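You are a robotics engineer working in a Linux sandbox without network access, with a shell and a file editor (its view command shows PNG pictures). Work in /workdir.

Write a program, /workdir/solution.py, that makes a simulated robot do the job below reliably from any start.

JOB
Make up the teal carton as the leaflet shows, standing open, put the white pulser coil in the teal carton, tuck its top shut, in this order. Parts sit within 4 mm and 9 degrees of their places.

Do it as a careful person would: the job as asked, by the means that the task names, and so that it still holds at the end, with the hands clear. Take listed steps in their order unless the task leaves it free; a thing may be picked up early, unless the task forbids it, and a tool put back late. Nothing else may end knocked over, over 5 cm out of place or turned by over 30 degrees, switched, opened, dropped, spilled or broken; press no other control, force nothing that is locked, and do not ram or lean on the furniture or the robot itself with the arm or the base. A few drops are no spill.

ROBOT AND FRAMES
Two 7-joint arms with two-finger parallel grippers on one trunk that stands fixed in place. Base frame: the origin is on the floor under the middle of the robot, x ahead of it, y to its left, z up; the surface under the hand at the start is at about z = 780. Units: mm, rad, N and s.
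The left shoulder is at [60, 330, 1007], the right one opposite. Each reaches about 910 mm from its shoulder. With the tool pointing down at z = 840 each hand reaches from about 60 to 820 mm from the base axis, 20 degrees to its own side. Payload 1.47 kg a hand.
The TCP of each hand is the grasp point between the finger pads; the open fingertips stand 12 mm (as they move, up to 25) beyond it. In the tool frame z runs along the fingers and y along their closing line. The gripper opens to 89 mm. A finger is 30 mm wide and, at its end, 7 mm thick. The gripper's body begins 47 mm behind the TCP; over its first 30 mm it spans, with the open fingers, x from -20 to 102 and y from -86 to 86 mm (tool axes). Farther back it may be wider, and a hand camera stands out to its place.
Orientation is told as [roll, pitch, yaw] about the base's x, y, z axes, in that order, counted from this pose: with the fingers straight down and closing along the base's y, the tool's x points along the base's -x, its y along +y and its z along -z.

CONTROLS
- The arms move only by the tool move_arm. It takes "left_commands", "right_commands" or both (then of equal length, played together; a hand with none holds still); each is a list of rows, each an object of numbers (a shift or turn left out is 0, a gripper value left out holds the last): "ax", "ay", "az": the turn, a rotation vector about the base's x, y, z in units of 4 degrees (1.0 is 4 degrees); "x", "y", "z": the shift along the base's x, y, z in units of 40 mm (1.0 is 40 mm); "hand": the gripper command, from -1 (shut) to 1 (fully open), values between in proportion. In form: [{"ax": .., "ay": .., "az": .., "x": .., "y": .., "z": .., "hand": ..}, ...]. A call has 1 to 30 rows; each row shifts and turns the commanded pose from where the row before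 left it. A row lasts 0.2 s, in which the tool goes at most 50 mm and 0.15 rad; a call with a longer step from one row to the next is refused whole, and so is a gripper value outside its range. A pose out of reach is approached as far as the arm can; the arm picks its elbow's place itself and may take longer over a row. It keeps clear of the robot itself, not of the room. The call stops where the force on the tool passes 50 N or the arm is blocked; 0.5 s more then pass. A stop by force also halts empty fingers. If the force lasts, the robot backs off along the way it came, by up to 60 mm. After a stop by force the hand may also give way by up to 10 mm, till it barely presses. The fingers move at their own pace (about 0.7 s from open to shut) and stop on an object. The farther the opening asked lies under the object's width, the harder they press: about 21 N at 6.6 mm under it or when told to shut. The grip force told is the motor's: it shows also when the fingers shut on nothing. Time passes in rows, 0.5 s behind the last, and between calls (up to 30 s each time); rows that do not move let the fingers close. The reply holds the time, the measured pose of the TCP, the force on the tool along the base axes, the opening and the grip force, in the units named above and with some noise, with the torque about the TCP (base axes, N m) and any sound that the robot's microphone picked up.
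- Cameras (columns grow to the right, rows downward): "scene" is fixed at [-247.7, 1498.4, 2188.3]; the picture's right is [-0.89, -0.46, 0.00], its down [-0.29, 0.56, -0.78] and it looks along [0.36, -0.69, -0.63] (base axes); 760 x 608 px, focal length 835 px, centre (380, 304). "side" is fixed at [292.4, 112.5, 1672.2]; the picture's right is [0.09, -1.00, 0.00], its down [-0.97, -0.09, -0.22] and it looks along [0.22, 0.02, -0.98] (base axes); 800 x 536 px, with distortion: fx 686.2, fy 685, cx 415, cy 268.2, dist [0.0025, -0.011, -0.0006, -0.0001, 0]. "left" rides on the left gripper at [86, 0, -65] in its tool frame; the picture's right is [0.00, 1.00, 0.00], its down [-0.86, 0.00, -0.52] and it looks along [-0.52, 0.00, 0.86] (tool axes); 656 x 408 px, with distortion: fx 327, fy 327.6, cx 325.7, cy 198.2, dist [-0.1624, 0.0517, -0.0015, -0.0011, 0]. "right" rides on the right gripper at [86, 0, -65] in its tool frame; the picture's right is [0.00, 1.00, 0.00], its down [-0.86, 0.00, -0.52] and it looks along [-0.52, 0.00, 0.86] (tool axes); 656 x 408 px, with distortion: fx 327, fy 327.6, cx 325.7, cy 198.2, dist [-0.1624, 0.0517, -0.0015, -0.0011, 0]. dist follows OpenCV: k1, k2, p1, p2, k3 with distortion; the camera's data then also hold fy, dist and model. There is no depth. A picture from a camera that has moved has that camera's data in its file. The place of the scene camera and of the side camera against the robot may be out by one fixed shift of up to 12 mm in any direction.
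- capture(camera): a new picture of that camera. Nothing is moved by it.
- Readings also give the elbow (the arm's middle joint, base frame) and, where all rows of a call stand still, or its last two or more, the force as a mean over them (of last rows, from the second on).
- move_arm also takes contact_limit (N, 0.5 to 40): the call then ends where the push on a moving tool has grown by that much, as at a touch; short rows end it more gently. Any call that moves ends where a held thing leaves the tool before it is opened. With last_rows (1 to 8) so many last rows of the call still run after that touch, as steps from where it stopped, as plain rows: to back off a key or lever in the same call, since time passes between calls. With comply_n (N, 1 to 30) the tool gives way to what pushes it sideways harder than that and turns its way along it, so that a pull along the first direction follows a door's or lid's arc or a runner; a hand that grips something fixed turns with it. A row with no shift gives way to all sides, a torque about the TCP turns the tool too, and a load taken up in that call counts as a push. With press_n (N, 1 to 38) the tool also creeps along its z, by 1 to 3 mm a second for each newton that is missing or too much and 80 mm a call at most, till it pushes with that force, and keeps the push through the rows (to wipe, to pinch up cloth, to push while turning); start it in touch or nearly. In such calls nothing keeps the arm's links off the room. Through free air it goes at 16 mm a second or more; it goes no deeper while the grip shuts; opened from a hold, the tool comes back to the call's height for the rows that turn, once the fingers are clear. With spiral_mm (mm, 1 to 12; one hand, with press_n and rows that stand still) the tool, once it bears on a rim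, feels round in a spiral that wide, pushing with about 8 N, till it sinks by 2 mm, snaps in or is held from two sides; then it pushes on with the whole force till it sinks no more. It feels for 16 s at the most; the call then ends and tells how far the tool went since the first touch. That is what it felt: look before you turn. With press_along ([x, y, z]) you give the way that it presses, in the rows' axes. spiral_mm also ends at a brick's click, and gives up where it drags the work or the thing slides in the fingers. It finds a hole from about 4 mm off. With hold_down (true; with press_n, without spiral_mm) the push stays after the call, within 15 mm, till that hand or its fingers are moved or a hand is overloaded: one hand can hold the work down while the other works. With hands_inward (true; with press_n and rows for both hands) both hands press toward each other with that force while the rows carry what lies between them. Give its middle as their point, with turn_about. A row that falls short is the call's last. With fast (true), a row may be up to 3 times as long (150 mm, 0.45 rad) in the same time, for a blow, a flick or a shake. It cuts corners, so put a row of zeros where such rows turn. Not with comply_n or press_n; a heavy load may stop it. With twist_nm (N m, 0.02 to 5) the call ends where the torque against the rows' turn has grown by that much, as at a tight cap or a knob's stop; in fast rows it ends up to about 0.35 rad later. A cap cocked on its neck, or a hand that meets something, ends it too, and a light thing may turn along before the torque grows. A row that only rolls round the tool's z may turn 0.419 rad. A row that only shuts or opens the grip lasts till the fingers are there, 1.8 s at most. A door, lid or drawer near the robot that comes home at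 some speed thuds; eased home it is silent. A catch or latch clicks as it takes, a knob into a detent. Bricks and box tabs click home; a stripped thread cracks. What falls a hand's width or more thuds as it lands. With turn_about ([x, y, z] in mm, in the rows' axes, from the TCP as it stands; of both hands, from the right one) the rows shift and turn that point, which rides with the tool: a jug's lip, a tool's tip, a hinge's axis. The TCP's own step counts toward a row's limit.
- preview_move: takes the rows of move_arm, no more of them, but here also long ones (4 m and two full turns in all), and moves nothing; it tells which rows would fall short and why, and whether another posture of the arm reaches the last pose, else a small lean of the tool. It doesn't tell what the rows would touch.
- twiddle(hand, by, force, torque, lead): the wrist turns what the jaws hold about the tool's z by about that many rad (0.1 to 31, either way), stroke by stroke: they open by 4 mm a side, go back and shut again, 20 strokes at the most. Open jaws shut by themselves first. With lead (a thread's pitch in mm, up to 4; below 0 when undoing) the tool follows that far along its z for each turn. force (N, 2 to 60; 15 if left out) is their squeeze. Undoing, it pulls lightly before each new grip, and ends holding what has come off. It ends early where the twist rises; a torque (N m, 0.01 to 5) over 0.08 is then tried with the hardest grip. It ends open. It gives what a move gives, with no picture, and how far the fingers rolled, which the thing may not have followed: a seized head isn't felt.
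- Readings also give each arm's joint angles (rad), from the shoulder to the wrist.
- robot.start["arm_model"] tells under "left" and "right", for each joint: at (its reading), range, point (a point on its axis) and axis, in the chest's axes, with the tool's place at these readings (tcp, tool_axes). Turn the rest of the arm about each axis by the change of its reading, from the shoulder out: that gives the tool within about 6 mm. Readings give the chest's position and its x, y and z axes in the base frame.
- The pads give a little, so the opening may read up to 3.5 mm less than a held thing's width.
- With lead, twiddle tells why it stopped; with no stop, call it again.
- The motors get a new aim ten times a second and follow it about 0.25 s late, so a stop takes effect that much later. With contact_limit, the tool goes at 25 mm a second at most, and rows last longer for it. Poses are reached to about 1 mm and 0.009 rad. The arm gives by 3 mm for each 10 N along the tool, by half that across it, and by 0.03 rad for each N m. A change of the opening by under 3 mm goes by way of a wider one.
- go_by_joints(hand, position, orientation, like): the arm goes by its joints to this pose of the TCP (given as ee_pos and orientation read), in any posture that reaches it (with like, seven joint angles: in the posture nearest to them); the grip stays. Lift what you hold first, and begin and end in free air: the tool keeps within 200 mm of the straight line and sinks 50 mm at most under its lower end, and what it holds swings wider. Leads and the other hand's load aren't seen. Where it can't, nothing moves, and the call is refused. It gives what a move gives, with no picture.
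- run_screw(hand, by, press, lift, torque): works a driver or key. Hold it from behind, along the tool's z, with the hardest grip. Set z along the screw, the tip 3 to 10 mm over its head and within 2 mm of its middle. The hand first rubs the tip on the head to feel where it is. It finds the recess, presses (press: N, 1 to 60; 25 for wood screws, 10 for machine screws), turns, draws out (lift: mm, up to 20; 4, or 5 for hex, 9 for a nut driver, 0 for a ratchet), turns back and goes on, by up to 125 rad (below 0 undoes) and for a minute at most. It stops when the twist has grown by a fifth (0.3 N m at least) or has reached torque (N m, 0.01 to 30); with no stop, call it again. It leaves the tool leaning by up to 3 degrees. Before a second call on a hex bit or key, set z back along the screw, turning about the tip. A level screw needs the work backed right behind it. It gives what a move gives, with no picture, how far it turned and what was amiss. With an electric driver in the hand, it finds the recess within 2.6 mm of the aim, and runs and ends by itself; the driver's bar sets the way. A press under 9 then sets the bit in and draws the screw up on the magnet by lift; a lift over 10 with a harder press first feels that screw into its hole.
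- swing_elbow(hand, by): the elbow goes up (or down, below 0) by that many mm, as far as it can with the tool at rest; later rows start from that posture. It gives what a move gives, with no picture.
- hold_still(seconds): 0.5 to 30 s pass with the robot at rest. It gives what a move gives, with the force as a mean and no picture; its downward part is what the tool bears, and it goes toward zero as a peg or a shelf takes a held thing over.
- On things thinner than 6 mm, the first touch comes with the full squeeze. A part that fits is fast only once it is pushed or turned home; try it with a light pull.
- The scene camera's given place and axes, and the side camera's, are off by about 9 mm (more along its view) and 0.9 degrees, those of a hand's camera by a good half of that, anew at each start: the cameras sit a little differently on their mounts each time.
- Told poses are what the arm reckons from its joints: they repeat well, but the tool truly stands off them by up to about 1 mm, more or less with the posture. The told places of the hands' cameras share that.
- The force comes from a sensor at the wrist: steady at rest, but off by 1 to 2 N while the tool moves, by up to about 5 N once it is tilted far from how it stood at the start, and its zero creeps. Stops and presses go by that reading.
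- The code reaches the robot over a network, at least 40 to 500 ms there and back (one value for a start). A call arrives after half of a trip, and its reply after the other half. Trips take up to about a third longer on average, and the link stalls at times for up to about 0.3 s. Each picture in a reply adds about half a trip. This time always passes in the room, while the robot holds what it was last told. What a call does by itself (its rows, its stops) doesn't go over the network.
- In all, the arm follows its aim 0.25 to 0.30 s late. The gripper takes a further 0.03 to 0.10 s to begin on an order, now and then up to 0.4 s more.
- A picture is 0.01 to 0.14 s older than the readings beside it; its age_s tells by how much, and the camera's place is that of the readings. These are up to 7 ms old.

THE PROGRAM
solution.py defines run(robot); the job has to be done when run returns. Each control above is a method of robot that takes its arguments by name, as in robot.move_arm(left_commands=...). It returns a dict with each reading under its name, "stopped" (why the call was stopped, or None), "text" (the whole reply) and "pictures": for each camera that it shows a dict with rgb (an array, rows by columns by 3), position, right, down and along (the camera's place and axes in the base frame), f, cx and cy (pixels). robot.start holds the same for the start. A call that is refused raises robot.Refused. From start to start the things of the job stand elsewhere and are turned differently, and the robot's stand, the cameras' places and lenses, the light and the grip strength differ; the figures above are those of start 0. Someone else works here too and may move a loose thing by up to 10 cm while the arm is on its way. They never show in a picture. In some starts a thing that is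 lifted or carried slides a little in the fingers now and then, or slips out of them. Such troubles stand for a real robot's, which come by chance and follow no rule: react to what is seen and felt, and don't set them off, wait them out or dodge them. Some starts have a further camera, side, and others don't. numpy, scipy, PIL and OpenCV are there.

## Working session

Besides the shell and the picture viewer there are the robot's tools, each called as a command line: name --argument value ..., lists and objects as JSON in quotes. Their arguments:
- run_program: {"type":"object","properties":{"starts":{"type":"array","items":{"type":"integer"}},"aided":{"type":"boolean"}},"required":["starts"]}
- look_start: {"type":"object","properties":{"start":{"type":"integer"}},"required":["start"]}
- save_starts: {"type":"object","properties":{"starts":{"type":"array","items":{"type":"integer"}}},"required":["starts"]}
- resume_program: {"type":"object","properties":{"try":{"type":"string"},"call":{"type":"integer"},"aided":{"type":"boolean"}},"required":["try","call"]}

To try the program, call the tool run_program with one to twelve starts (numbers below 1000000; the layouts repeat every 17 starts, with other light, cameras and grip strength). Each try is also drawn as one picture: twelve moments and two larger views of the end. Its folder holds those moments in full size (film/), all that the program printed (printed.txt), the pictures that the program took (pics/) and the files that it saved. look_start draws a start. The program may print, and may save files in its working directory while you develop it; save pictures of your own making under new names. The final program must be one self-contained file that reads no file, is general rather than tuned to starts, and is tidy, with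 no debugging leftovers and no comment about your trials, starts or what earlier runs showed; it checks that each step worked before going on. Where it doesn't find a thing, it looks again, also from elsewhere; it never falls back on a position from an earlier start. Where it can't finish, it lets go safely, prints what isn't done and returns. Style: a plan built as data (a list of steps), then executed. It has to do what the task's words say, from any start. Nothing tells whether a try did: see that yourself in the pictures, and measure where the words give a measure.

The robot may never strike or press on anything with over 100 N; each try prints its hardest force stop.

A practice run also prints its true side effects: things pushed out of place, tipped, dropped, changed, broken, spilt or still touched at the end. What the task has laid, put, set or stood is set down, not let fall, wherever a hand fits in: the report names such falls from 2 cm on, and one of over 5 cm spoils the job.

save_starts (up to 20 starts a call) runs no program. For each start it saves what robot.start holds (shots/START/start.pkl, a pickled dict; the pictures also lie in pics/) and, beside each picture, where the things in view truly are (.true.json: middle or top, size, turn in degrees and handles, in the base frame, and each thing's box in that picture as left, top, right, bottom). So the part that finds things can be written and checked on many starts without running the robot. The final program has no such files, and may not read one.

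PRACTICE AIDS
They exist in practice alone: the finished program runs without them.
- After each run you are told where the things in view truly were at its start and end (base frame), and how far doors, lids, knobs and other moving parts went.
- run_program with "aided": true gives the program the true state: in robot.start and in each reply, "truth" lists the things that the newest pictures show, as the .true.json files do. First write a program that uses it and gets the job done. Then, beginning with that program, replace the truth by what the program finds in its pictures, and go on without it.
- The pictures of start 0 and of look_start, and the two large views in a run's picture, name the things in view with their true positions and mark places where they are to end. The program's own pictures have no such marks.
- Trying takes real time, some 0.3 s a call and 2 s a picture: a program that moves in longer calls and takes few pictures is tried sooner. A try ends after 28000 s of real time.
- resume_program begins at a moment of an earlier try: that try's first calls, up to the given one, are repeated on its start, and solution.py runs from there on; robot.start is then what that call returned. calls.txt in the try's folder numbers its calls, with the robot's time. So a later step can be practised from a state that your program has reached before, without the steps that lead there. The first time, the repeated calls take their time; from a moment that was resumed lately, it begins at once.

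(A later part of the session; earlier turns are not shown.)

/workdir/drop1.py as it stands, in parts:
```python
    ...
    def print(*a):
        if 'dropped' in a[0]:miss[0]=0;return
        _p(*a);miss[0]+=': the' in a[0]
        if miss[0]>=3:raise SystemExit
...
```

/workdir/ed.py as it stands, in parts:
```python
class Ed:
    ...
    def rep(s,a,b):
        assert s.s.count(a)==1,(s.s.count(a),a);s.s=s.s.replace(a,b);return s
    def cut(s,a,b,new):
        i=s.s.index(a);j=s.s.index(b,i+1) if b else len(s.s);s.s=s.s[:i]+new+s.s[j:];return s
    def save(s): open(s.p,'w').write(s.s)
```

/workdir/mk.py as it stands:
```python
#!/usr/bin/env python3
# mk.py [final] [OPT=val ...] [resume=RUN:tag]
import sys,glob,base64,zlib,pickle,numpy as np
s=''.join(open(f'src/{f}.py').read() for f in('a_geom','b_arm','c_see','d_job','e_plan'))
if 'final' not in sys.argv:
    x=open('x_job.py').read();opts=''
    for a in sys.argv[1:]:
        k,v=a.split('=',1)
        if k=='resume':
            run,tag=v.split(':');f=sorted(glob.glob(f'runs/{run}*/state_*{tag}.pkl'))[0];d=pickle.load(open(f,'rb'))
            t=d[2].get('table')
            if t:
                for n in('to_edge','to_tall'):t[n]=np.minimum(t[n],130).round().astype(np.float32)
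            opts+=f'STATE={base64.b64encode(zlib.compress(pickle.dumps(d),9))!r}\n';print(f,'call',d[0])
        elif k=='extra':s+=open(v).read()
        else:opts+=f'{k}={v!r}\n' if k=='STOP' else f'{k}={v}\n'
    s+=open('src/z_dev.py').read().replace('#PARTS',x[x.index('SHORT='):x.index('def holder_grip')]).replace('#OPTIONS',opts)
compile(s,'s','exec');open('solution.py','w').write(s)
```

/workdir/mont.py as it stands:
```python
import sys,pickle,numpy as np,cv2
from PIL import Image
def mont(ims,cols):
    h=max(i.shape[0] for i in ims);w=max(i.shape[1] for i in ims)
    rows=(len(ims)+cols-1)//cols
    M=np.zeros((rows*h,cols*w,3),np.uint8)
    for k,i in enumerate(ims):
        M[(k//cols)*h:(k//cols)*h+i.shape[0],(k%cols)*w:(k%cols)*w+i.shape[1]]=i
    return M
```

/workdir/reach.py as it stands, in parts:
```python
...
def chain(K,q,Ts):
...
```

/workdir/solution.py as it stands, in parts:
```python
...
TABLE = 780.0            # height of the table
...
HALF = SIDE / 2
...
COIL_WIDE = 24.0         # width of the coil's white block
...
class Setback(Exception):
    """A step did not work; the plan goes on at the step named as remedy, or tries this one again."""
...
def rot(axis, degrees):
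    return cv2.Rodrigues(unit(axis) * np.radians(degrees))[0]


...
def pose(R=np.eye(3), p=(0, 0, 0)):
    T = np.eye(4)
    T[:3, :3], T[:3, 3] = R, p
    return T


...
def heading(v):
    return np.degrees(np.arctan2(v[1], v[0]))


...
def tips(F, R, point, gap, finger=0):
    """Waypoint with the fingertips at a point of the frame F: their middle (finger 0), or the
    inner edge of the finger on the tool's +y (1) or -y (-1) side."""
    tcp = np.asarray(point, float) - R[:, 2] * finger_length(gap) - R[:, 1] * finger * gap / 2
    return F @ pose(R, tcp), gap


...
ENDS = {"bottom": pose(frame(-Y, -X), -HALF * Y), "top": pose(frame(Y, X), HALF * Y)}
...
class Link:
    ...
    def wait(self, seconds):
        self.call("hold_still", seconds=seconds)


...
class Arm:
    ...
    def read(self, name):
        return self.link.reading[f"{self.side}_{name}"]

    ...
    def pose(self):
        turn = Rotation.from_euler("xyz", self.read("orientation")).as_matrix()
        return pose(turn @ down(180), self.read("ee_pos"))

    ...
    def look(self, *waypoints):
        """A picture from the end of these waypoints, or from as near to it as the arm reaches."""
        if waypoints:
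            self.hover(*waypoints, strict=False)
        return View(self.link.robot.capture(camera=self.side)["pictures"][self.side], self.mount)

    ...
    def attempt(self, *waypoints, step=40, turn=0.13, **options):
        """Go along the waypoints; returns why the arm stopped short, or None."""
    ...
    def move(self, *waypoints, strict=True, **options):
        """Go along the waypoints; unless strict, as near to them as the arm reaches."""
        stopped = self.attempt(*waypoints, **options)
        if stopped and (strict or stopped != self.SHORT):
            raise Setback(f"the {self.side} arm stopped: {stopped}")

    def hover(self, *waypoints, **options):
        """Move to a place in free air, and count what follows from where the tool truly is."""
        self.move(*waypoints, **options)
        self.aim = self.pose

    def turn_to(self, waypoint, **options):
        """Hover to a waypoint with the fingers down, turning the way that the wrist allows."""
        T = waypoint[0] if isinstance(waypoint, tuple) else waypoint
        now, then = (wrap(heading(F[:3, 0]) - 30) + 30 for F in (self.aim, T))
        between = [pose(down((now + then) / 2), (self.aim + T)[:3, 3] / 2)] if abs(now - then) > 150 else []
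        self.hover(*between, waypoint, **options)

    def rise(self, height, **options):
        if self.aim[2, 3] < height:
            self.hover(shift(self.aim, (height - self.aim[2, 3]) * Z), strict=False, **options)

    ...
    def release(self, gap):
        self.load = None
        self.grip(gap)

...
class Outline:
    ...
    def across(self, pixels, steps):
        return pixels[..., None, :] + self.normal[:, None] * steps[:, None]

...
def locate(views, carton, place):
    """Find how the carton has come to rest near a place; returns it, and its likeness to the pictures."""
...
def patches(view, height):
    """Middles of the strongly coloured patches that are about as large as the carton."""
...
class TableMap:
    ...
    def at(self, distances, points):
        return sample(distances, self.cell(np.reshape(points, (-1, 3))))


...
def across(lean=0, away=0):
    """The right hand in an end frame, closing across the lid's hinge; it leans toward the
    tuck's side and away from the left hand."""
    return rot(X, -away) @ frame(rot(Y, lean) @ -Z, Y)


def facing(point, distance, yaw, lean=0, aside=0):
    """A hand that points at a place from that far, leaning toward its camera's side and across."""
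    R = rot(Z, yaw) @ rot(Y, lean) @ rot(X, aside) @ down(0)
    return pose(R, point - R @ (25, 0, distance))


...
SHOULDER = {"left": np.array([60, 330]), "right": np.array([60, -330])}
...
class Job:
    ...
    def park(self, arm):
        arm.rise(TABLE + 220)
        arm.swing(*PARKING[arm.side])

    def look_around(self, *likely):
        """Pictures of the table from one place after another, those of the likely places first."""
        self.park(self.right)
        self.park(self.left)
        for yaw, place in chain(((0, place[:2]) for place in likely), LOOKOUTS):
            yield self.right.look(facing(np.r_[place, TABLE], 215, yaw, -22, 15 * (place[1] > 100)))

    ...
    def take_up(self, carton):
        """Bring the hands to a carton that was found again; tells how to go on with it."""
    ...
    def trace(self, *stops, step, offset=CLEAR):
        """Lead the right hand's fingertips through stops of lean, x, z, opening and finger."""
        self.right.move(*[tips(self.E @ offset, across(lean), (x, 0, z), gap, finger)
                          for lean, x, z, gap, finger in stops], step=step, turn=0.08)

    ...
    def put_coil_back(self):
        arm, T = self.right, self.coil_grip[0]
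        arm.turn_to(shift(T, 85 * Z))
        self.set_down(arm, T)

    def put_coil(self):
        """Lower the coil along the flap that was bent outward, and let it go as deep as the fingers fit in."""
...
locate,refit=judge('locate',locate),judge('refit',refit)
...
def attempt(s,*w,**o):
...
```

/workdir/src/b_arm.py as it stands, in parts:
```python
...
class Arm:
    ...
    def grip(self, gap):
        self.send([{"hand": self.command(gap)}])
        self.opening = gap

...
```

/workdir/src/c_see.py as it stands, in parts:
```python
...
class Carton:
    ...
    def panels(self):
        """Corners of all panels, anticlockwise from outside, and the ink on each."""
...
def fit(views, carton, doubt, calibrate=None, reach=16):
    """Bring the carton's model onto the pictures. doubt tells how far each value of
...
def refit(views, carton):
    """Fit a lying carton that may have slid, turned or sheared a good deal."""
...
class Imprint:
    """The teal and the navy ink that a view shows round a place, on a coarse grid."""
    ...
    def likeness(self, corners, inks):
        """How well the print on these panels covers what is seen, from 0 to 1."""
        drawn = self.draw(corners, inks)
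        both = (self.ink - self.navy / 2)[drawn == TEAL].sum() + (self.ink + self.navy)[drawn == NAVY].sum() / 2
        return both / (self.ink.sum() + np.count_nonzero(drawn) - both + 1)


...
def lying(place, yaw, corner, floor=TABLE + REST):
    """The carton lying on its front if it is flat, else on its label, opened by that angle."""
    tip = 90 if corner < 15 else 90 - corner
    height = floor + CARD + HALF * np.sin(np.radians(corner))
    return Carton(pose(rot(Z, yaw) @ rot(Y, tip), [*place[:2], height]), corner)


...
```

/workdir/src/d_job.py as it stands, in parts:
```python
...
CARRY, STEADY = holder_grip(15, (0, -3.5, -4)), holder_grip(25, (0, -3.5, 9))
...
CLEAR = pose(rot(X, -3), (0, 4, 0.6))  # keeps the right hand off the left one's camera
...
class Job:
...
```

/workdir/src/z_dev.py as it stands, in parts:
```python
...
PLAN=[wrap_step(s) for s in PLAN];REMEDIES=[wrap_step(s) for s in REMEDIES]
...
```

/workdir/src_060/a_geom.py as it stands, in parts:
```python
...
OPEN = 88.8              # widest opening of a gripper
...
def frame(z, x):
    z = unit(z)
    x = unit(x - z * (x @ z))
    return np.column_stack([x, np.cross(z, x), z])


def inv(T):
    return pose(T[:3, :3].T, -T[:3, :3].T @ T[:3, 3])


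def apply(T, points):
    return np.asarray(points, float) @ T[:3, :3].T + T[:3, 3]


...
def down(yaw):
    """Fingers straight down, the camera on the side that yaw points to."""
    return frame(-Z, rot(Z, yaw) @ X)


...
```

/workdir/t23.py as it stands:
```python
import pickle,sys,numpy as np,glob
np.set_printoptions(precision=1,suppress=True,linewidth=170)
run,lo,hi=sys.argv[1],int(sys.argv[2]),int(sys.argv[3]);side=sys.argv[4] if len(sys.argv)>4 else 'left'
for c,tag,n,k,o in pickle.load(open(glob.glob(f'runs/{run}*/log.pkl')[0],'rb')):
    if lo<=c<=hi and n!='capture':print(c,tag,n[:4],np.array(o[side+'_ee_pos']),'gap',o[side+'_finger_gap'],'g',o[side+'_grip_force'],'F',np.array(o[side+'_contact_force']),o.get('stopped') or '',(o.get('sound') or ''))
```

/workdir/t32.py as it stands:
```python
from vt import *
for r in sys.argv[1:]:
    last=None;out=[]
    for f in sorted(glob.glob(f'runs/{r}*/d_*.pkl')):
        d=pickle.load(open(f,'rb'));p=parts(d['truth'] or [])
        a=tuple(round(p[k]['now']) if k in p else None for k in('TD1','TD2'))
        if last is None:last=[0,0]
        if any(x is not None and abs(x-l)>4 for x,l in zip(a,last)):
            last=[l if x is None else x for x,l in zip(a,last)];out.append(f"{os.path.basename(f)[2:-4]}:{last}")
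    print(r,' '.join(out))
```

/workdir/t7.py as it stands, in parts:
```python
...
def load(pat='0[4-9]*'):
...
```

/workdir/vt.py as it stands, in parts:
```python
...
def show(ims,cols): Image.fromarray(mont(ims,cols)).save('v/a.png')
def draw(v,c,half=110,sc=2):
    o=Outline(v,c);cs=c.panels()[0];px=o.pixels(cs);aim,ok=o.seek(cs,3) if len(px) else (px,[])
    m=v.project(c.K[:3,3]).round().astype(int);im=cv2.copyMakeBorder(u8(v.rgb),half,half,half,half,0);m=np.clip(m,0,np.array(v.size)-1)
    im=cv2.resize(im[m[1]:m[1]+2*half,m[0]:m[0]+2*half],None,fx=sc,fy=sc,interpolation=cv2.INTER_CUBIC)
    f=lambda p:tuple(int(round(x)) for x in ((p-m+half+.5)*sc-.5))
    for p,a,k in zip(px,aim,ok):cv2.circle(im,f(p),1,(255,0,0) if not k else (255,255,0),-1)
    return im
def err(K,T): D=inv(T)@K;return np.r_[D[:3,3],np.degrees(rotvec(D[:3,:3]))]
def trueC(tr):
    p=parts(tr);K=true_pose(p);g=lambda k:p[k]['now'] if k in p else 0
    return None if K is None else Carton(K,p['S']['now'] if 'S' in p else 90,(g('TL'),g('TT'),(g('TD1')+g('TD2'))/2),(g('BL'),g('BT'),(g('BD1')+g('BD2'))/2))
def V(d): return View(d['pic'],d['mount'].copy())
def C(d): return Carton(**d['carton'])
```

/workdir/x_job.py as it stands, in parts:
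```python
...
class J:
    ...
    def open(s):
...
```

```bash
cd /workdir && python3 - <<'E'
import pickle,numpy as np
for c,tag,n,k,o in pickle.load(open('runs/065_start20/log.pkl','rb')):
    if c in(254,255,256):print(c,tag,o['right_ee_pos'],o['right_contact_force'],o['left_ee_pos'],o['left_contact_force'],o['text'][:330].replace('\n',' | '))
E
ls runs/065_start20/d_0{18,19,20,21,22}* | cut -d/ -f3 | tr '\n' ' '; python3 t23.py 065_start20 196 216 right | cut -c1-110
```

```text
254 push_flaps [471.4, 177.8, 886.8] [0.5, -0.1, 0.1] [471.8, 181.7, 811.9] [0.2, 0.4, 0.3] clock: 409.9 | left_ee_pos: [471.8, 181.7, 811.9] | left_orientation: [-0.01, 1.138, 1.841] | left_contact_force: [0.2, 0.4, 0.3] | left_moment: [0.03, -0.01, -0.02] | left_finger_gap: 45.4 | left_grip_force: 14.9 | left_joint angles: [0.913, 0.555, -1.035, 2.491, 1.78, 1.524, -2.705] | left_elbow: [203.8, 217.1, 1242.1] | right_ee_pos: [471.4, 1
255 push_flaps [471.0, 178.1, 871.4] [0.7, -0.3, 0.0] [471.8, 181.8, 811.9] [0.0, 0.3, 0.1] clock: 411.3 | left_ee_pos: [471.8, 181.8, 811.9] | left_orientation: [-0.012, 1.138, 1.841] | left_contact_force: [0.0, 0.3, 0.1] | left_moment: [0.01, -0.02, -0.02] | left_finger_gap: 45.4 | left_grip_force: 14.9 | left_joint angles: [0.913, 0.555, -1.035, 2.491, 1.78, 1.524, -2.705] | left_elbow: [203.8, 217.1, 1242.1] | right_ee_pos: [471.0, 
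256 push_flaps [476.1, 164.2, 862.7] [-0.7, 4.7, 10.6] [471.9, 180.9, 811.3] [1.3, -2.1, 0.2] clock: 414.4 | left_ee_pos: [471.9, 180.9, 811.3] | left_orientation: [-0.011, 1.133, 1.841] | left_contact_force: [1.3, -2.1, 0.2] | left_moment: [0.2, 0.06, -0.07] | left_finger_gap: 45.4 | left_grip_force: 14.9 | left_joint angles: [0.918, 0.555, -1.035, 2.489, 1.78, 1.517, -2.7] | left_elbow: [203.0, 216.8, 1242.0] | right_ee_pos: [476.1, 164
d_0180_tuckb.pkl d_0191_turn_over.pkl d_0193_turn_over.pkl d_0201_creaset.pkl d_0203_lay_back.pkl d_0220_stand.pkl d_0222_stand.pkl d_0227_pick_coil.pkl d_0229_pick_coil.pkl 196 creaset move [ 546.4   23.4 1042.2] gap 6.1 g 0.0 F [ 0.4  0.  -0.3]  
197 creaset move [ 568.9   30.4 1016.8] gap 6.1 g 0.1 F [ 0.4 -0.3 -0.1]  
198 creaset move [ 568.9   30.4 1016.9] gap 16.0 g 0.1 F [ 0.5 -0.1 -0.2]  
199 creaset move [ 545.7   21.6 1060.3] gap 16.0 g 0.2 F [ 0.3  0.  -0.2]  
200 creaset move [ 566.    40.4 1081.5] gap 16.0 g 0.0 F [ 0.6 -0.4 -0.3]  
202 lay_back move [ 565.6   41.4 1083. ] gap 16.0 g 0.0 F [ 0.5 -0.1 -0.3]  
204 lay_back move [ 523.1   19.5 1014.5] gap 5.8 g 0.0 F [-0.2  0.2  2.6]  
205 lay_back move [562.6  30.1 997. ] gap 6.1 g 0.0 F [ 0.2 -0.1  0.1]  
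206 lay_back hold [562.8  29.7 996.7] gap 6.1 g 0.0 F [ 0.4 -0.1 -0.1]  
207 lay_back move [ 521.6   15.9 1060.2] gap 15.7 g 0.1 F [ 0.2 -0.3  0.4]  
208 widen move [ 521.1   24.6 1056.7] gap 6.7 g 0.0 F [ 0.4 -0.2  0.2]  
209 widen move [ 519.5   24.2 1007.4] gap 6.7 g 0.0 F [0.2 0.1 0.1]  
210 widen move [ 523.9    8.8 1007.6] gap 6.7 g 0.1 F [ 0.4  0.  -0.3]  
211 widen hold [ 523.9    9.1 1007.7] gap 6.7 g 0.2 F [ 0.4  0.1 -0.1]  
212 widen move [ 522.    16.1 1061.1] gap 16.0 g 0.1 F [ 0.6 -0.1 -0.2]  
213 stand move [ 521.9  -73.9 1081.1] gap 16.0 g 0.0 F [-0.1 -0.1  0. ]  
214 stand move [ 522.2  -73.4 1081.1] gap 16.0 g 0.0 F [ 0.4 -0.3  0. ]  
215 stand move [ 522.2  -73.4 1081.1] gap 16.0 g 0.1 F [ 0.3 -0.2 -0.2]  
216 stand move [ 522.2  -73.4 1081.1] gap 16.0 g 0.1 F [ 0.4 -0.2 -0.2] stopped in row 7 (left hand): the forcls: cannot access 'runs/065_start20/d_021*': No such file or directory
```

```bash
cd /workdir && cat > t33.py <<'E'
from vt import *
for r in sys.argv[1:]:
    for f in sorted(glob.glob(f'runs/{r}*/d_*_square.pkl')):
        d=pickle.load(open(f,'rb'));T=trueC(d['truth'])
        if d['side']=='right' and T:print(f[5:-4],'S',T.corner,'off',err(d['left']@inv(CARRY),T.K),'gap',d['gaps'][0])
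E
python3 t33.py 065_start20 065_start21 065_start22 065_start18; python3 t23.py 065_start20 84 100 right | cut -c1-100;  python3 t23.py 065_start20 84 100 left | cut -c1-100
```

```text
065_start20/d_0085_square S 89.6 off [-0.6  0.1 -0.  -0.4 -0.  -0.1] gap 45.4
065_start20/d_0096_square S 90.0 off [-0.5  2.2 -1.4 -0.5  0.1 -0. ] gap 45.4
065_start20/d_0101_square S 90.0 off [-0.5  2.1 -1.5 -0.6 -0.  -0. ] gap 45.4
065_start20/d_0112_square S 90.0 off [-0.7  2.  -0.4 -0.3  0.1 -0. ] gap 45.4
065_start20/d_0117_square S 90.0 off [-0.7  1.9 -0.4 -0.3  0.1 -0. ] gap 45.4
065_start20/d_0128_square S 90.0 off [-0.4  2.1  1.  -0.3  0.3  0. ] gap 45.4
065_start20/d_0133_square S 90.1 off [-0.4  2.   1.1 -0.3  0.2  0. ] gap 45.4
065_start20/d_0144_square S 89.9 off [-0.4  1.1  0.7 -0.1  0.2  0. ] gap 45.4
065_start21/d_0085_square S 89.6 off [ 0.6  2.   0.6  0.1 -0.3  0.7] gap 45.6
065_start21/d_0096_square S 89.8 off [ 0.9  1.   0.7 -0.3 -0.2  0.6] gap 45.6
065_start22/d_0054_square S 89.9 off [ 0.3 -0.1  0.3  0.6 -0.1  0. ] gap 45.5
065_start22/d_0065_square S 89.8 off [ 0.3 -1.7 -0.4  0.5 -0.1  0.3] gap 45.5
065_start18/d_0054_square S 90.4 off [-2.  -1.4 -0.7  0.4  0.4 -0.4] gap 45.5
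065_start18/d_0065_square S 90.7 off [-1.8 -0.4  0.5  0.6  0.6 -0.3] gap 45.5
84 square move [ 525.8    4.3 1071.1] gap 59.2 g 0.1 F [ 0.2 -0.3  0. ]  
86 square move [ 521.3   26.2 1066.8] gap 59.2 g 0.0 F [ 0.2 -0.5 -0.3]  
87 square move [520.4  27.3 985.2] gap 59.2 g 0.0 F [ 0.2  0.  -0.2]  
88 square move [520.6  26.8 985.5] gap 45.4 g 5.6 F [ 0.8 -1.6  0. ]  
89 square move [520.2  27.3 985.2] gap 45.4 g 5.0 F [ 0.1 -0.1 -0.2]  
90 square move [520.3  27.5 987.5] gap 45.4 g 5.1 F [-0.1 -0.1 -0.4]  
91 square move [520.3  27.5 987.4] gap 45.4 g 5.6 F [ 0.  -0.5 -0.3]  
92 square move [520.4  27.5 987.4] gap 58.2 g 0.0 F [ 0.2 -0.2 -0.4]  
93 square move [ 520.8   25.8 1071.6] gap 57.9 g 0.1 F [ 0.1 -0.1 -0.4]  
95 square move [ 526.2    5.1 1072. ] gap 58.2 g 0.1 F [0.1 0.  0. ]  
97 square move [ 525.7    5.5 1080. ] gap 58.2 g 0.1 F [ 0.  -0.1 -0.4]  
98 square move [ 536.3  -39.2 1110.9] gap 60.2 g 0.1 F [ 0.2 -0.1 -0.1]  
100 square move [ 526.6    4.7 1071.7] gap 60.2 g 0.1 F [ 0.2 -0.2  0.2]  
84 square move [516.6  44.8 947.6] gap 45.4 g 14.6 F [0.1 0.2 0.3]  
86 square move [516.6  44.8 947.6] gap 45.4 g 15.1 F [-0.4  0.2  0.6]  
87 square move [516.6  44.8 947.6] gap 45.4 g 15.2 F [-0.1  0.2  0.5]  
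88 square move [516.4  45.6 947.4] gap 45.4 g 15.5 F [-0.7  1.9  0.4]  
89 square move [516.6  44.4 947.2] gap 53.8 g 0.1 F [-0.1  0.1  0.5]  
90 square move [516.6  44.5 947.3] gap 53.8 g 0.0 F [-0.1  0.1  0.3]  
91 square move [516.4  44.6 947.2] gap 45.4 g 14.7 F [ 0.1  0.6 -0.1]  
92 square move [516.4  44.5 947.2] gap 45.4 g 15.3 F [0.1 0.2 0.4]  
93 square move [516.5  44.6 947.2] gap 45.4 g 14.9 F [0.1 0.1 0.3]  
95 square move [516.4  44.5 947.1] gap 45.4 g 15.2 F [-0.1  0.4  0.2]  
97 square move [516.4  44.5 947.2] gap 45.4 g 14.4 F [0.1 0.4 0.2]  
98 square move [516.4  44.5 947.2] gap 45.4 g 15.7 F [-0.1  0.5  0.3]  
100 square move [516.4  44.5 947.2] gap 45.4 g 15.2 F [-0.2  0.2  0.4]  
```

```bash
cd /workdir && cat > t34.py <<'E'
from vt import *
ims=[]
for r in sys.argv[1:]:
    fs=sorted(glob.glob(f'runs/{r}*/d_*_square.pkl'))
    for a,b in zip(fs[::2],fs[1::2]):
        da,db=[pickle.load(open(f,'rb')) for f in(a,b)];T=trueC(db['truth']);vs=[V(da),V(db)]
        K=db['left']@inv(CARRY);c=replace(C(db),K=K,corner=90)
        o=[]
        for doubt in((1.5,3,3,3,1,1,4),(1.5,3,3,3,1,1,4,4,4,4,4)):
            f,q=fit(vs,c,doubt);o.append(f'q{q:.2f} S{f.corner-T.corner:+.1f} {err(f.K,T.K)}')
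        print(b[9:-11],*o,np.array(c.bottom),np.array(T.bottom))
        ims+=[draw(v,f,110,1.3) for v in vs]
show(ims[:8],4)
E
python3 t34.py 065_start20 065_start21 065_start18 065_start22 065_start23 065_start24 065_start25 065_start26
```

```text
start20/d_0085 q0.62 S-2.7 [ 0.3  0.9  0.2 -0.8  0.7  0. ] q0.62 S-2.7 [ 0.3  0.9  0.2 -0.8  0.7  0. ] [0. 0. 0.] [-0.1 -0.   2.2]
start20/d_0096 q0.63 S-3.1 [ 0.3  0.7 -0.1 -0.1  1.   0.4] q0.63 S-3.1 [ 0.3  0.7 -0.1 -0.1  1.   0.4] [0. 0. 0.] [-0.1 -0.   2.5]
start20/d_0101 q0.63 S-2.7 [ 0.4  1.1 -0.2 -0.7  0.9  0.3] q0.63 S-2.7 [ 0.4  1.1 -0.2 -0.7  0.9  0.3] [0. 0. 0.] [-0.1 -0.   2.5]
start20/d_0112 q0.62 S-3.8 [ 0.   1.4  0.2 -1.5  0.9  0.2] q0.62 S-3.8 [ 0.   1.4  0.2 -1.5  0.9  0.2] [0. 0. 0.] [-0.2 -0.   3.4]
start20/d_0117 q0.64 S-3.0 [ 0.3  1.2  0.3 -1.1  1.1  0.1] q0.64 S-3.0 [ 0.3  1.2  0.3 -1.1  1.1  0.1] [0. 0. 0.] [-0.2 -0.   3.4]
start20/d_0128 q0.63 S-3.5 [ 0.3  1.3  0.1 -1.1  1.1  0.3] q0.63 S-3.5 [ 0.3  1.3  0.1 -1.1  1.1  0.3] [0. 0. 0.] [-0.2 -0.   3.4]
start20/d_0133 q0.62 S-2.4 [ 0.6  1.8  0.3 -1.   1.1  0.3] q0.62 S-2.4 [ 0.6  1.8  0.3 -1.   1.1  0.3] [0. 0. 0.] [-0.2 -0.   3.4]
start20/d_0144 q0.65 S-3.0 [ 0.4  1.5  0.5 -1.   0.7  0.3] q0.65 S-3.0 [ 0.4  1.5  0.5 -1.   0.7  0.3] [0. 0. 0.] [-0.2 -0.   3.4]
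start21/d_0085 q0.52 S-0.1 [-0.4  0.6 -0.1  0.9  0.8  0.3] q0.48 S-0.4 [-0.4  0.6 -0.   1.   0.7  0.3] [7.8 0.  0. ] [ 0.7 -0.   4.8]
start21/d_0096 q0.50 S+0.6 [-0.1  0.2 -0.3  0.3  0.8  0.2] q0.47 S-0.3 [-0.1  0.6  0.   0.8  0.8  0.2] [7.8 0.  0. ] [ 0.7 -0.   4.8]
start18/d_0054 q0.74 S+0.5 [-0.5 -0.2 -0.6  0.7 -0.  -0.2] q0.74 S+0.5 [-0.5 -0.2 -0.6  0.7 -0.  -0.2] [0. 0. 0.] [-0. -0.  0.]
start18/d_0065 q0.76 S+0.1 [-0.4  0.8 -0.5  0.3 -0.2 -0.1] q0.76 S+0.1 [-0.4  0.8 -0.5  0.3 -0.2 -0.1] [0. 0. 0.] [-0. -0.  3.]
start22/d_0054 q0.72 S+0.6 [ 0.1 -1.3 -0.8  1.   0.   0. ] q0.72 S+0.6 [ 0.1 -1.3 -0.8  1.   0.   0. ] [0. 0. 0.] [-0.1 -0.   0. ]
start22/d_0065 q0.72 S+1.6 [-0.  -0.1  0.2  0.5 -0.5 -0.2] q0.72 S+1.6 [-0.  -0.1  0.2  0.5 -0.5 -0.2] [0. 0. 0.] [-0.1 -0.   4.2]
start23/d_0054 q0.68 S-0.8 [-0.1 -1.1 -1.2  1.   0.4 -0. ] q0.68 S-0.8 [-0.1 -1.1 -1.2  1.   0.4 -0. ] [0. 0. 0.] [-0.4 -0.   0. ]
start23/d_0065 q0.65 S-0.9 [ 0.3 -1.6 -1.5  0.6  0.6 -0.4] q0.65 S-0.9 [ 0.3 -1.6 -1.5  0.6  0.6 -0.4] [0. 0. 0.] [-0.4 -0.   3.1]
start24/d_0054 q0.72 S+1.1 [ 0.2  1.3 -0.9 -0.  -0.6 -0.5] q0.72 S+1.1 [ 0.2  1.3 -0.9 -0.  -0.6 -0.5] [0. 0. 0.] [-0.2 -0.   0. ]
start24/d_0065 q0.65 S+1.0 [ 0.6  0.7 -0.4 -1.2 -0.7 -0.1] q0.65 S+1.0 [ 0.6  0.7 -0.4 -1.2 -0.7 -0.1] [0. 0. 0.] [-0.2 -0.   3.6]
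start25/d_0054 q0.70 S-1.5 [ 0.9 -1.3 -0.3  1.3  1.1 -0. ] q0.70 S-1.5 [ 0.9 -1.3 -0.3  1.3  1.1 -0. ] [0. 0. 0.] [-0. -0.  0.]
start25/d_0065 q0.71 S-1.7 [ 0.7 -0.6  0.5  0.8  1.4  0.1] q0.71 S-1.7 [ 0.7 -0.6  0.5  0.8  1.4  0.1] [0. 0. 0.] [-0.1 -0.   6.1]
start26/d_0054 q0.71 S+0.3 [-0.1  0.9  0.6  0.2 -0.  -0.3] q0.71 S+0.3 [-0.1  0.9  0.6  0.2 -0.  -0.3] [0. 0. 0.] [-0.1 -0.   0. ]
start26/d_0065 q0.71 S+0.7 [-0.1  1.2  1.1  0.1 -0.5 -0.3] q0.71 S+0.7 [-0.1  1.2  1.1  0.1 -0.5 -0.3] [0. 0. 0.] [-0.1 -0.   1.1]
```

View /workdir/v/a.png

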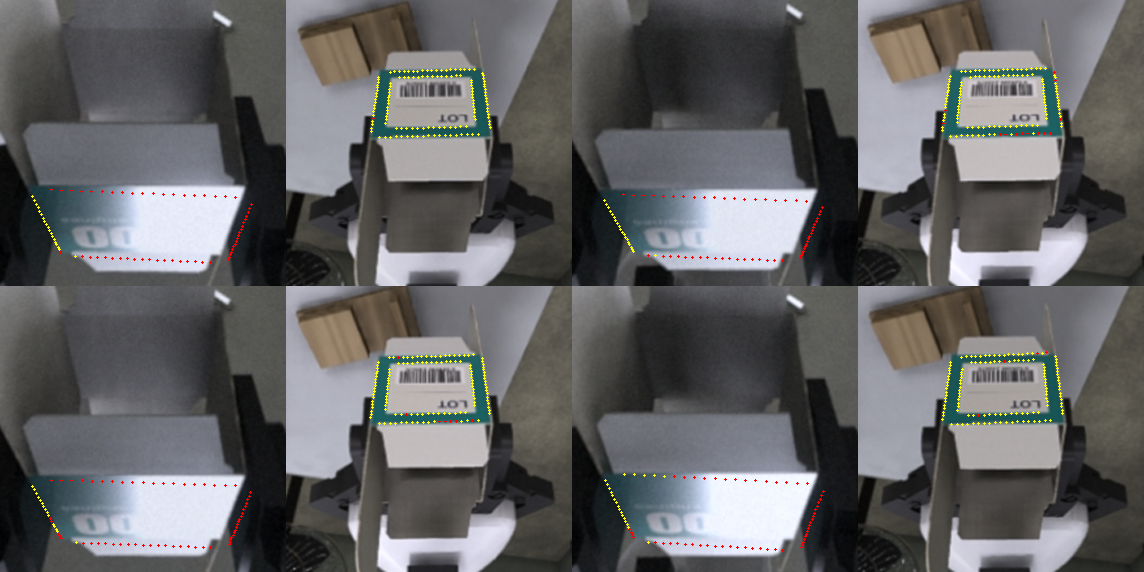

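```bash
cd /workdir && cat > t35.py <<'E'
from vt import *
from multiprocessing import Pool
def one(r):
    fs=sorted(glob.glob(r+'/d_*_lift_carton.pkl'))[:2]
    if len(fs)<2:return
    ds=[pickle.load(open(f,'rb')) for f in fs];T=trueC(ds[1]['truth']);vs=[V(d) for d in ds]
    if not T:return
    t=time.time();f,q=refit(vs,C(ds[1]));t=time.time()-t
    lk=np.mean([Imprint(v,f.K[:3,3]).likeness(*f.panels()) for v in vs])
    return f'{r[5:]} k{T.quarter} S{T.corner:.0f} q{q:.2f} like{lk:.2f} {err(f.K,T.K).round().astype(int)} dS{f.corner-T.corner:.0f} t{t:.1f}'
with Pool(4) as p:
    for x in p.map(one,sorted(glob.glob('runs/05[3-9]_start*')+glob.glob('runs/0[67]*_start*'))):
        if x:print(x)
E
python3 t35.py; python3 t23.py 073 33 38
```

```text
055_start2 k0 S100 q0.74 like0.68 [ 1 -1  0  0  0  0] dS-0 t1.1
056_start2 k3 S79 q0.62 like0.68 [-1  0  1  0  1  0] dS-2 t1.1
058_start2 k0 S91 q0.59 like0.56 [-1 -1  0 -1  1  1] dS-1 t0.2
059_start2 k0 S91 q0.66 like0.62 [-1 -1  0 -1  1  1] dS-1 t0.2
060_start0 k0 S89 q0.88 like0.56 [-1 -1  0  0  0  0] dS-1 t1.0
060_start14 k3 S24 q0.98 like0.71 [0 1 0 0 1 0] dS-1 t1.1
060_start2 k0 S90 q0.79 like0.61 [1 0 0 0 0 0] dS-0 t1.3
061_start14 k3 S24 q0.98 like0.71 [-1  1  0  0  0  0] dS0 t1.1
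062_start14 k3 S90 q0.25 like0.36 [ 18 -23  13  14  26 -17] dS-55 t1.1
063_start14 k3 S19 q0.97 like0.74 [0 0 0 0 0 0] dS-1 t1.2
064_start14 k0 S92 q0.91 like0.66 [ 0  0 -1  1  0  0] dS-0 t1.1
065_start18 k0 S97 q0.85 like0.69 [ 0 -1  1  1  0  0] dS0 t1.4
065_start20 k3 S73 q0.26 like0.19 [ -2   2  15   0 -88   1] dS17 t1.1
065_start21 k3 S64 q0.41 like0.31 [  -1   11    0    2 -116    2] dS52 t0.5
065_start22 k0 S98 q0.80 like0.67 [ 1  0 -1  1  0  0] dS-0 t0.9
065_start23 k0 S90 q0.82 like0.59 [ 0 -1 -1  0  0 -1] dS2 t1.1
065_start24 k0 S91 q0.90 like0.68 [ 0 -2 -1  0  0  0] dS-0 t0.9
065_start25 k0 S94 q0.84 like0.63 [ 0  0 -2  1  0  0] dS0 t0.5
065_start26 k0 S90 q0.92 like0.65 [-1 -1 -2  1  0  0] dS-1 t0.5
073_start14 k2 S93 q0.56 like0.18 [   2    1   -2    0 -174    2] dS-7 t1.1
34 lift_carton move [628.9  72.3 831.4] gap 75.5 g 0.0 F [-0.9  0.7  0.6]  
35 lift_carton move [628.8  72.4 831.1] gap 38.1 g 0.9 F [-0.9  0.9  0.6]  
36 lift_carton move [628.8  72.3 831.1] gap 61.9 g 0.0 F [-1.1  1.   0.2]  
37 lift_carton move [627.1  88.7 879.2] gap 61.9 g 0.0 F [-1.1  0.8  0. ]  
38 find_carton go_b [627.2  88.4 879.1] gap 61.9 g 0.1 F [-1.4  0.5 -0.1]  
```

```bash
cd /workdir && python3 - <<'E'
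from ed import Ed
Ed('c_see').rep('''    """Fit a lying carton that may have slid, turned or sheared a good deal."""''',
'''    """Fit a lying carton that may have slid, turned or sheared a good deal; returns it, and its
    likeness to the pictures."""''').rep('''    return max(fits, key=lambda found: found[1])
''','''    best = max(fits, key=lambda found: found[1])[0]
    return best, np.mean([Imprint(view, best.K[:3, 3]).likeness(*best.panels()) for view in views])
''').save()
e=Ed('d_job')
e.rep('''        self.carton, share = refit(views, believed)
        if share < 0.45:
            raise Setback("the carton does not lie where it was", "find the carton")
        if self.carton.corner < 50:''','''        carton, likeness = refit(views, believed)
        if likeness < 0.43:
            raise Setback("the carton does not lie where it was", "find the carton")
        self.carton = carton
        if self.carton.corner < 50:''')
e.cut('''    def find_carton(self):''','''    def take_up(self, carton):''','''    def look_from_three_sides(self, place):
        toward, views = heading(place[:2] - SHOULDER["right"]), []
        for turn, lean in ((-130, 32), (0, 5), (120, 32)):
            self.right.turn_to(facing(place, 180, toward + turn, lean), strict=False)
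            views.append(self.right.look())
        return views

    def find_carton(self):
        """Find a carton that was dropped or moved, and see how it has come to rest."""
        last = self.left.aim if self.carton.K[2, 3] > TABLE + 60 else self.carton.K
        last, seen = np.r_[last[:2, 3], TABLE + HALF], []
        self.park(self.right)
        self.park(self.left)
        nearby = self.look_from_three_sides(last)   # from above, an open carton shows no print
        for view in chain(nearby, self.look_around()):
            for place in sorted(patches(view, TABLE + HALF), key=lambda place: np.linalg.norm(place - last)):
                off = np.linalg.norm(place - last)
                if off > 350 or self.table.at(self.table.to_tall, place)[0] < 3:
                    continue
                if all(np.linalg.norm(place - other) > 30 for other in seen):
                    seen.append(place)
                    views = nearby if off < 40 else self.look_from_three_sides(place)
                    carton, likeness = locate(views, self.carton, place)
                    if likeness > 0.4:
                        return self.take_up(carton)
        raise Setback("the carton is not in sight")

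''')
e.rep("abs(self.carton.corner - 90) > 2.5 or abs(off).max() > 4 or abs(turn).max() > 4","abs(self.carton.corner - 90) > 5 or abs(off).max() > 4.5 or abs(turn).max() > 4")
e.rep('''        self.trace((22, -8, 60, 6.5, -1), (22, -12, 20, 6.5, -1), step=20)
        self.trace((22, -28, 12, 6.5, -1), (10, -38, 6, 6.5, -1), (-2, -43, 0.3, 6.5, -1), step=4)
        self.link.wait(2)
        self.trace((10, -38, 6, 6.5, -1), (22, -22, 16, 6.5, -1), (10, -10, 65, 16, -1), step=10)
''','''        self.trace((22, -8, 60, 6.5, -1), (22, -12, 29, 6.5, -1), step=20, offset=BETWEEN)
        self.trace((22, -24, 23, 6.5, -1), (20, -31, 13, 6.5, -1), step=4, offset=BETWEEN)
        self.trace((10, -38, 6, 6.5, -1), (-2, -43, 0.3, 6.5, -1), step=4)
        self.link.wait(2)
        self.trace((10, -38, 6, 6.5, -1), step=10)
        self.trace((20, -30, 14, 6.5, -1), (22, -18, 28, 6.5, -1), (10, -10, 65, 16, -1), step=10, offset=BETWEEN)
''')
e.rep('''REACHING = pose(''','''BETWEEN = pose(rot(X, -5), (0, -2, 1))     # the same, with the fingers between the upright dust flaps
REACHING = pose(''')
e.rep('''        arm.hover(tips(self.E, across(), (2, 0, 60), 6.5))
        arm.move(tips(self.E, across(), (2, 0, 12), 6.5), step=12)
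''','''        arm.hover(tips(self.E, across(), (2, -1.5, 60), 6.5))
        arm.move(tips(self.E, across(), (2, -1.5, 12), 6.5), step=12)
''')
e.rep('''        arm, T = self.right, self.coil_grip[0]
''','''        arm, T = self.right, self.coil_grip[0]
        arm.rise(TABLE + 130, step=10)
''')
e.cut('''    def put_coil(self):''','''        arm.release(COIL_WIDE + 4)''','''    def put_coil(self):
        """Lower the coil along the flap that was bent outward, and let it go as deep as the fingers fit in."""
        arm = self.right

        def over(y, z, away=self.coil_grip[1]):
            return tips(self.carton.K @ ENDS["top"], across(away=away), (0, y, z), COIL_WIDE)[0]

        arm.turn_to(over(10, 60, 10))
        carton, share = fit([arm.look()], self.carton, (3, 0.3, 3, 0.2, 3, 0.2), reach=10)
        if share < 0.35:
            self.put_coil_back()
            raise Setback("the carton does not stand where it was put", "find the carton")
        if np.linalg.norm((carton.K - self.carton.K)[:3, 3]) > 3:
            self.carton = carton
        arm.hover(over(4, 50), over(4, 34), step=15)
        arm.attempt(over(4, 22), over(0.5, 16), over(0.5, -4.5), step=4, contact_limit=3)
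        if arm.pose[2, 3] > over(0, 2.5)[2, 3]:
            raise Setback("the coil does not go into the carton")
''')
e.save()
E
cat ed.py; ./mk.py final; python3 - <<'E'
import re
s=open('/workdir/solution.py').read();print(len(s.splitlines()))
E
```

```text
class Ed:
    def __init__(s,f): s.p=f'/workdir/src/{f}.py';s.s=open(s.p).read()
    def rep(s,a,b):
        assert s.s.count(a)==1,(s.s.count(a),a);s.s=s.s.replace(a,b);return s
    def cut(s,a,b,new):
        i=s.s.index(a);j=s.s.index(b,i+1) if b else len(s.s);s.s=s.s[:i]+new+s.s[j:];return s
    def save(s): open(s.p,'w').write(s.s)
1511
```

```bash
cd /workdir && cat > probe2.py <<'E'


def hook():
    def after(job):
        arm=job.left;P=lambda x,z:tips(job.rest,rot(Y,-15)@down(90),(x,0,z),OPEN,-1)
        arm.hover(P(-50,80),P(-50,17));arm.move(P(-41,17),P(-39,20.5),step=4)
        arm.hover(P(-41,80));arm.grip(10);Q=lambda x,y,z:tips(job.rest,down(90),(x,y,z),10,-1)
        arm.hover(Q(-58,38,80),Q(-58,38,14));arm.move(Q(-58+SHOVE,38,14),step=3)
        arm.hover(Q(-62+SHOVE,38,80),(tips(job.rest,down(90),(14,0,80),76)[0],76))
        job.carton = lying(apply(job.rest, (14, 0, 0)), heading(job.rest[:3, 0]), 90)
    def after(job):
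        arm=job.left;P=lambda x,z:tips(job.rest,rot(Y,-3)@down(90),(x,0,z),OPEN,-1)
        Q=lambda x,z:tips(job.rest,rot(Y,-12)@down(90),(x,0,z),OPEN,-1)
        arm.hover(Q(-50,80),Q(-50,15));arm.move(Q(-37,15),Q(-36,20),Q(-44+SHOVE,20),step=3)
        arm.hover(Q(-48+SHOVE,22),Q(-40,80),tips(job.rest,down(90),(14,0,80),76))
        job.carton = lying(apply(job.rest, (14, 0, 0)), heading(job.rest[:3, 0]), 90)
    f=Job.open_blank;first=[1]
    def open_blank(job):
        if first:first.pop();return after(job)
        return f(job)
    i=[s.name for s in PLAN].index('open the blank');PLAN[i]=PLAN[i]._replace(action=open_blank)
E
./mk.py resume=068_start14:open_blank extra=probe2.py SHOVE=20 STOP=square
```

```text
runs/068_start14/state_0028_open_blank.pkl call 28
```

resume_program --try "068_start14" --call 28 --aided true

```text
start 14: the program ran to its end; ended at 152 s after 59 calls; force stops 0; side effects: teal carton is still touched; teal carton  back is still touched; picture: runs/074_start14/film.png
truly, at the start (base frame, mm): white pulser coil middle [573.0, -77.0, 790.0], turned 130.0 degrees; teal carton top [600.0, 33.0, 819.0], turned -166.0 degrees; top tuck middle [536.0, 113.0, 802.0], turned to 0.0 degrees (shut 90.0, open 0.0); top lid middle [542.0, 86.0, 802.0], turned to 0.0 degrees (shut 90.0, open 0.0); top far-side dust flap middle [587.0, 84.0, 800.0], turned to 0.0 degrees (shut 90.0, open 0.0); carton panel middle [553.0, 43.0, 802.0], turned to 6.0 degrees (shut 0.0, open 90.0); side panel middle [553.0, 43.0, 799.0], turned to 6.0 degrees (shut 0.0, open 90.0); back box flap middle [565.0, -344.0, 915.0], turned to -18.0 degrees (shut 90.0, open -18.0); carton panel middle [596.0, 53.0, 800.0], turned to 6.0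 degrees (shut 0.0, open 90.0); bottom label-side dust flap middle [559.0, 11.0, 799.0], turned to -0.0 degrees (shut 90.0, open 0.0); blank rest middle [577.0, 48.0, 789.0], turned -76.0 degrees; left box flap middle [456.0, -430.0, 912.0], turned to -18.0 degrees (shut 90.0, open -18.0); bottom far-side dust flap middle [604.0, 22.0, 799.0], turned to 0.0 degrees (shut 90.0, open 0.0); sealed carton middle [495.0, -383.0, 850.0], turned 0.0 degrees; bottom lid middle [606.0, 10.0, 796.0], turned to -0.0 degrees (shut 90.0, open 0.0); bottom tuck middle [613.0, -17.0, 796.0], turned to -0.0 degrees (shut 90.0, open 0.0)
truly, at the end (base frame, mm): teal carton middle [548.0, -170.0, 950.0], turned -67.0 degrees; white pulser coil middle [573.0, -77.0, 790.0], turned 130.0 degrees; teal carton top [527.0, -179.0, 971.0], turned -67.0 degrees; carton panel middle [518.0, -158.0, 950.0], turned to 90.0 degrees (shut 0.0, open 90.0); top far-side dust flap middle [517.0, -159.0, 918.0], turned to 0.0 degrees (shut 90.0, open 0.0); carton panel middle [506.0, -187.0, 951.0], turned to 89.9 degrees (shut 0.0, open 90.0); bottom far-side dust flap middle [519.0, -158.0, 983.0], turned to 1.2 degrees (shut 90.0, open 0.0); side panel middle [536.0, -199.0, 951.0], turned to 90.0 degrees (shut 0.0, open 90.0); top lid middle [506.0, -188.0, 906.0], turned to 0.4 degrees (shut 90.0, open 0.0); top label-side dust flap middle [537.0, -199.0, 918.0], turned to -0.0 degrees (shut 90.0, open 0.0); bottom label-side dust flap middle [535.0, -199.0, 983.0], turned to 0.2 degrees (shut 90.0, open 0.0); bottom lid middle [548.0, -170.0, 995.0], turned to -0.1 degrees (shut 90.0, open 0.0); bottom tuck middle [548.0, -169.0, 1023.0], turned to -0.0 degrees (shut 90.0, open 0.0); top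 tuck middle [507.0, -188.0, 878.0], turned to 0.0 degrees (shut 90.0, open 0.0); back box flap middle [565.0, -344.0, 915.0], turned to -18.0 degrees (shut 90.0, open -18.0); carton leaflet middle [744.0, -58.0, 913.0], turned -92.0 degrees
truly, parts that move: top tuck turns from 90 (shut) to 0 (open) degrees: 0 at the start, 0 to 0 on the way, 0 at the end; top lid turns from 90 (shut) to 0 (open) degrees: 0 at the start, 0 to 0.4 on the way, 0.4 at the end; top far-side dust flap turns from 90 (shut) to 0 (open) degrees: 0 at the start, 0 to 0 on the way, 0 at the end; carton panel turns from 0 (shut) to 90 (open) degrees: 6 at the start, 6 to 6 on the way, 6 at the end; side panel turns from 0 (shut) to 90 (open) degrees: 6 at the start, 5.9 to 134.9 on the way, 90 at the end; back box flap turns from 90 (shut) to -18 (open) degrees: -18 at the start, -18 to -18 on the way, -18 at the end; carton panel turns from 0 (shut) to 90 (open) degrees: 6 at the start, 6 to 6 on the way, 6 at the end; bottom label-side dust flap turns from 90 (shut) to 0 (open) degrees: -0 at the start, -0 to 0.2 on the way, 0.2 at the end
31 lift_carton: refit 0.74 k3 S6 tilt-0 [-1,1,0,0,0,1]
lift the carton: the carton has folded flat again
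calls 87 t 152
```

```bash
cd /workdir
./mk.py
```

```text
(no output)
```

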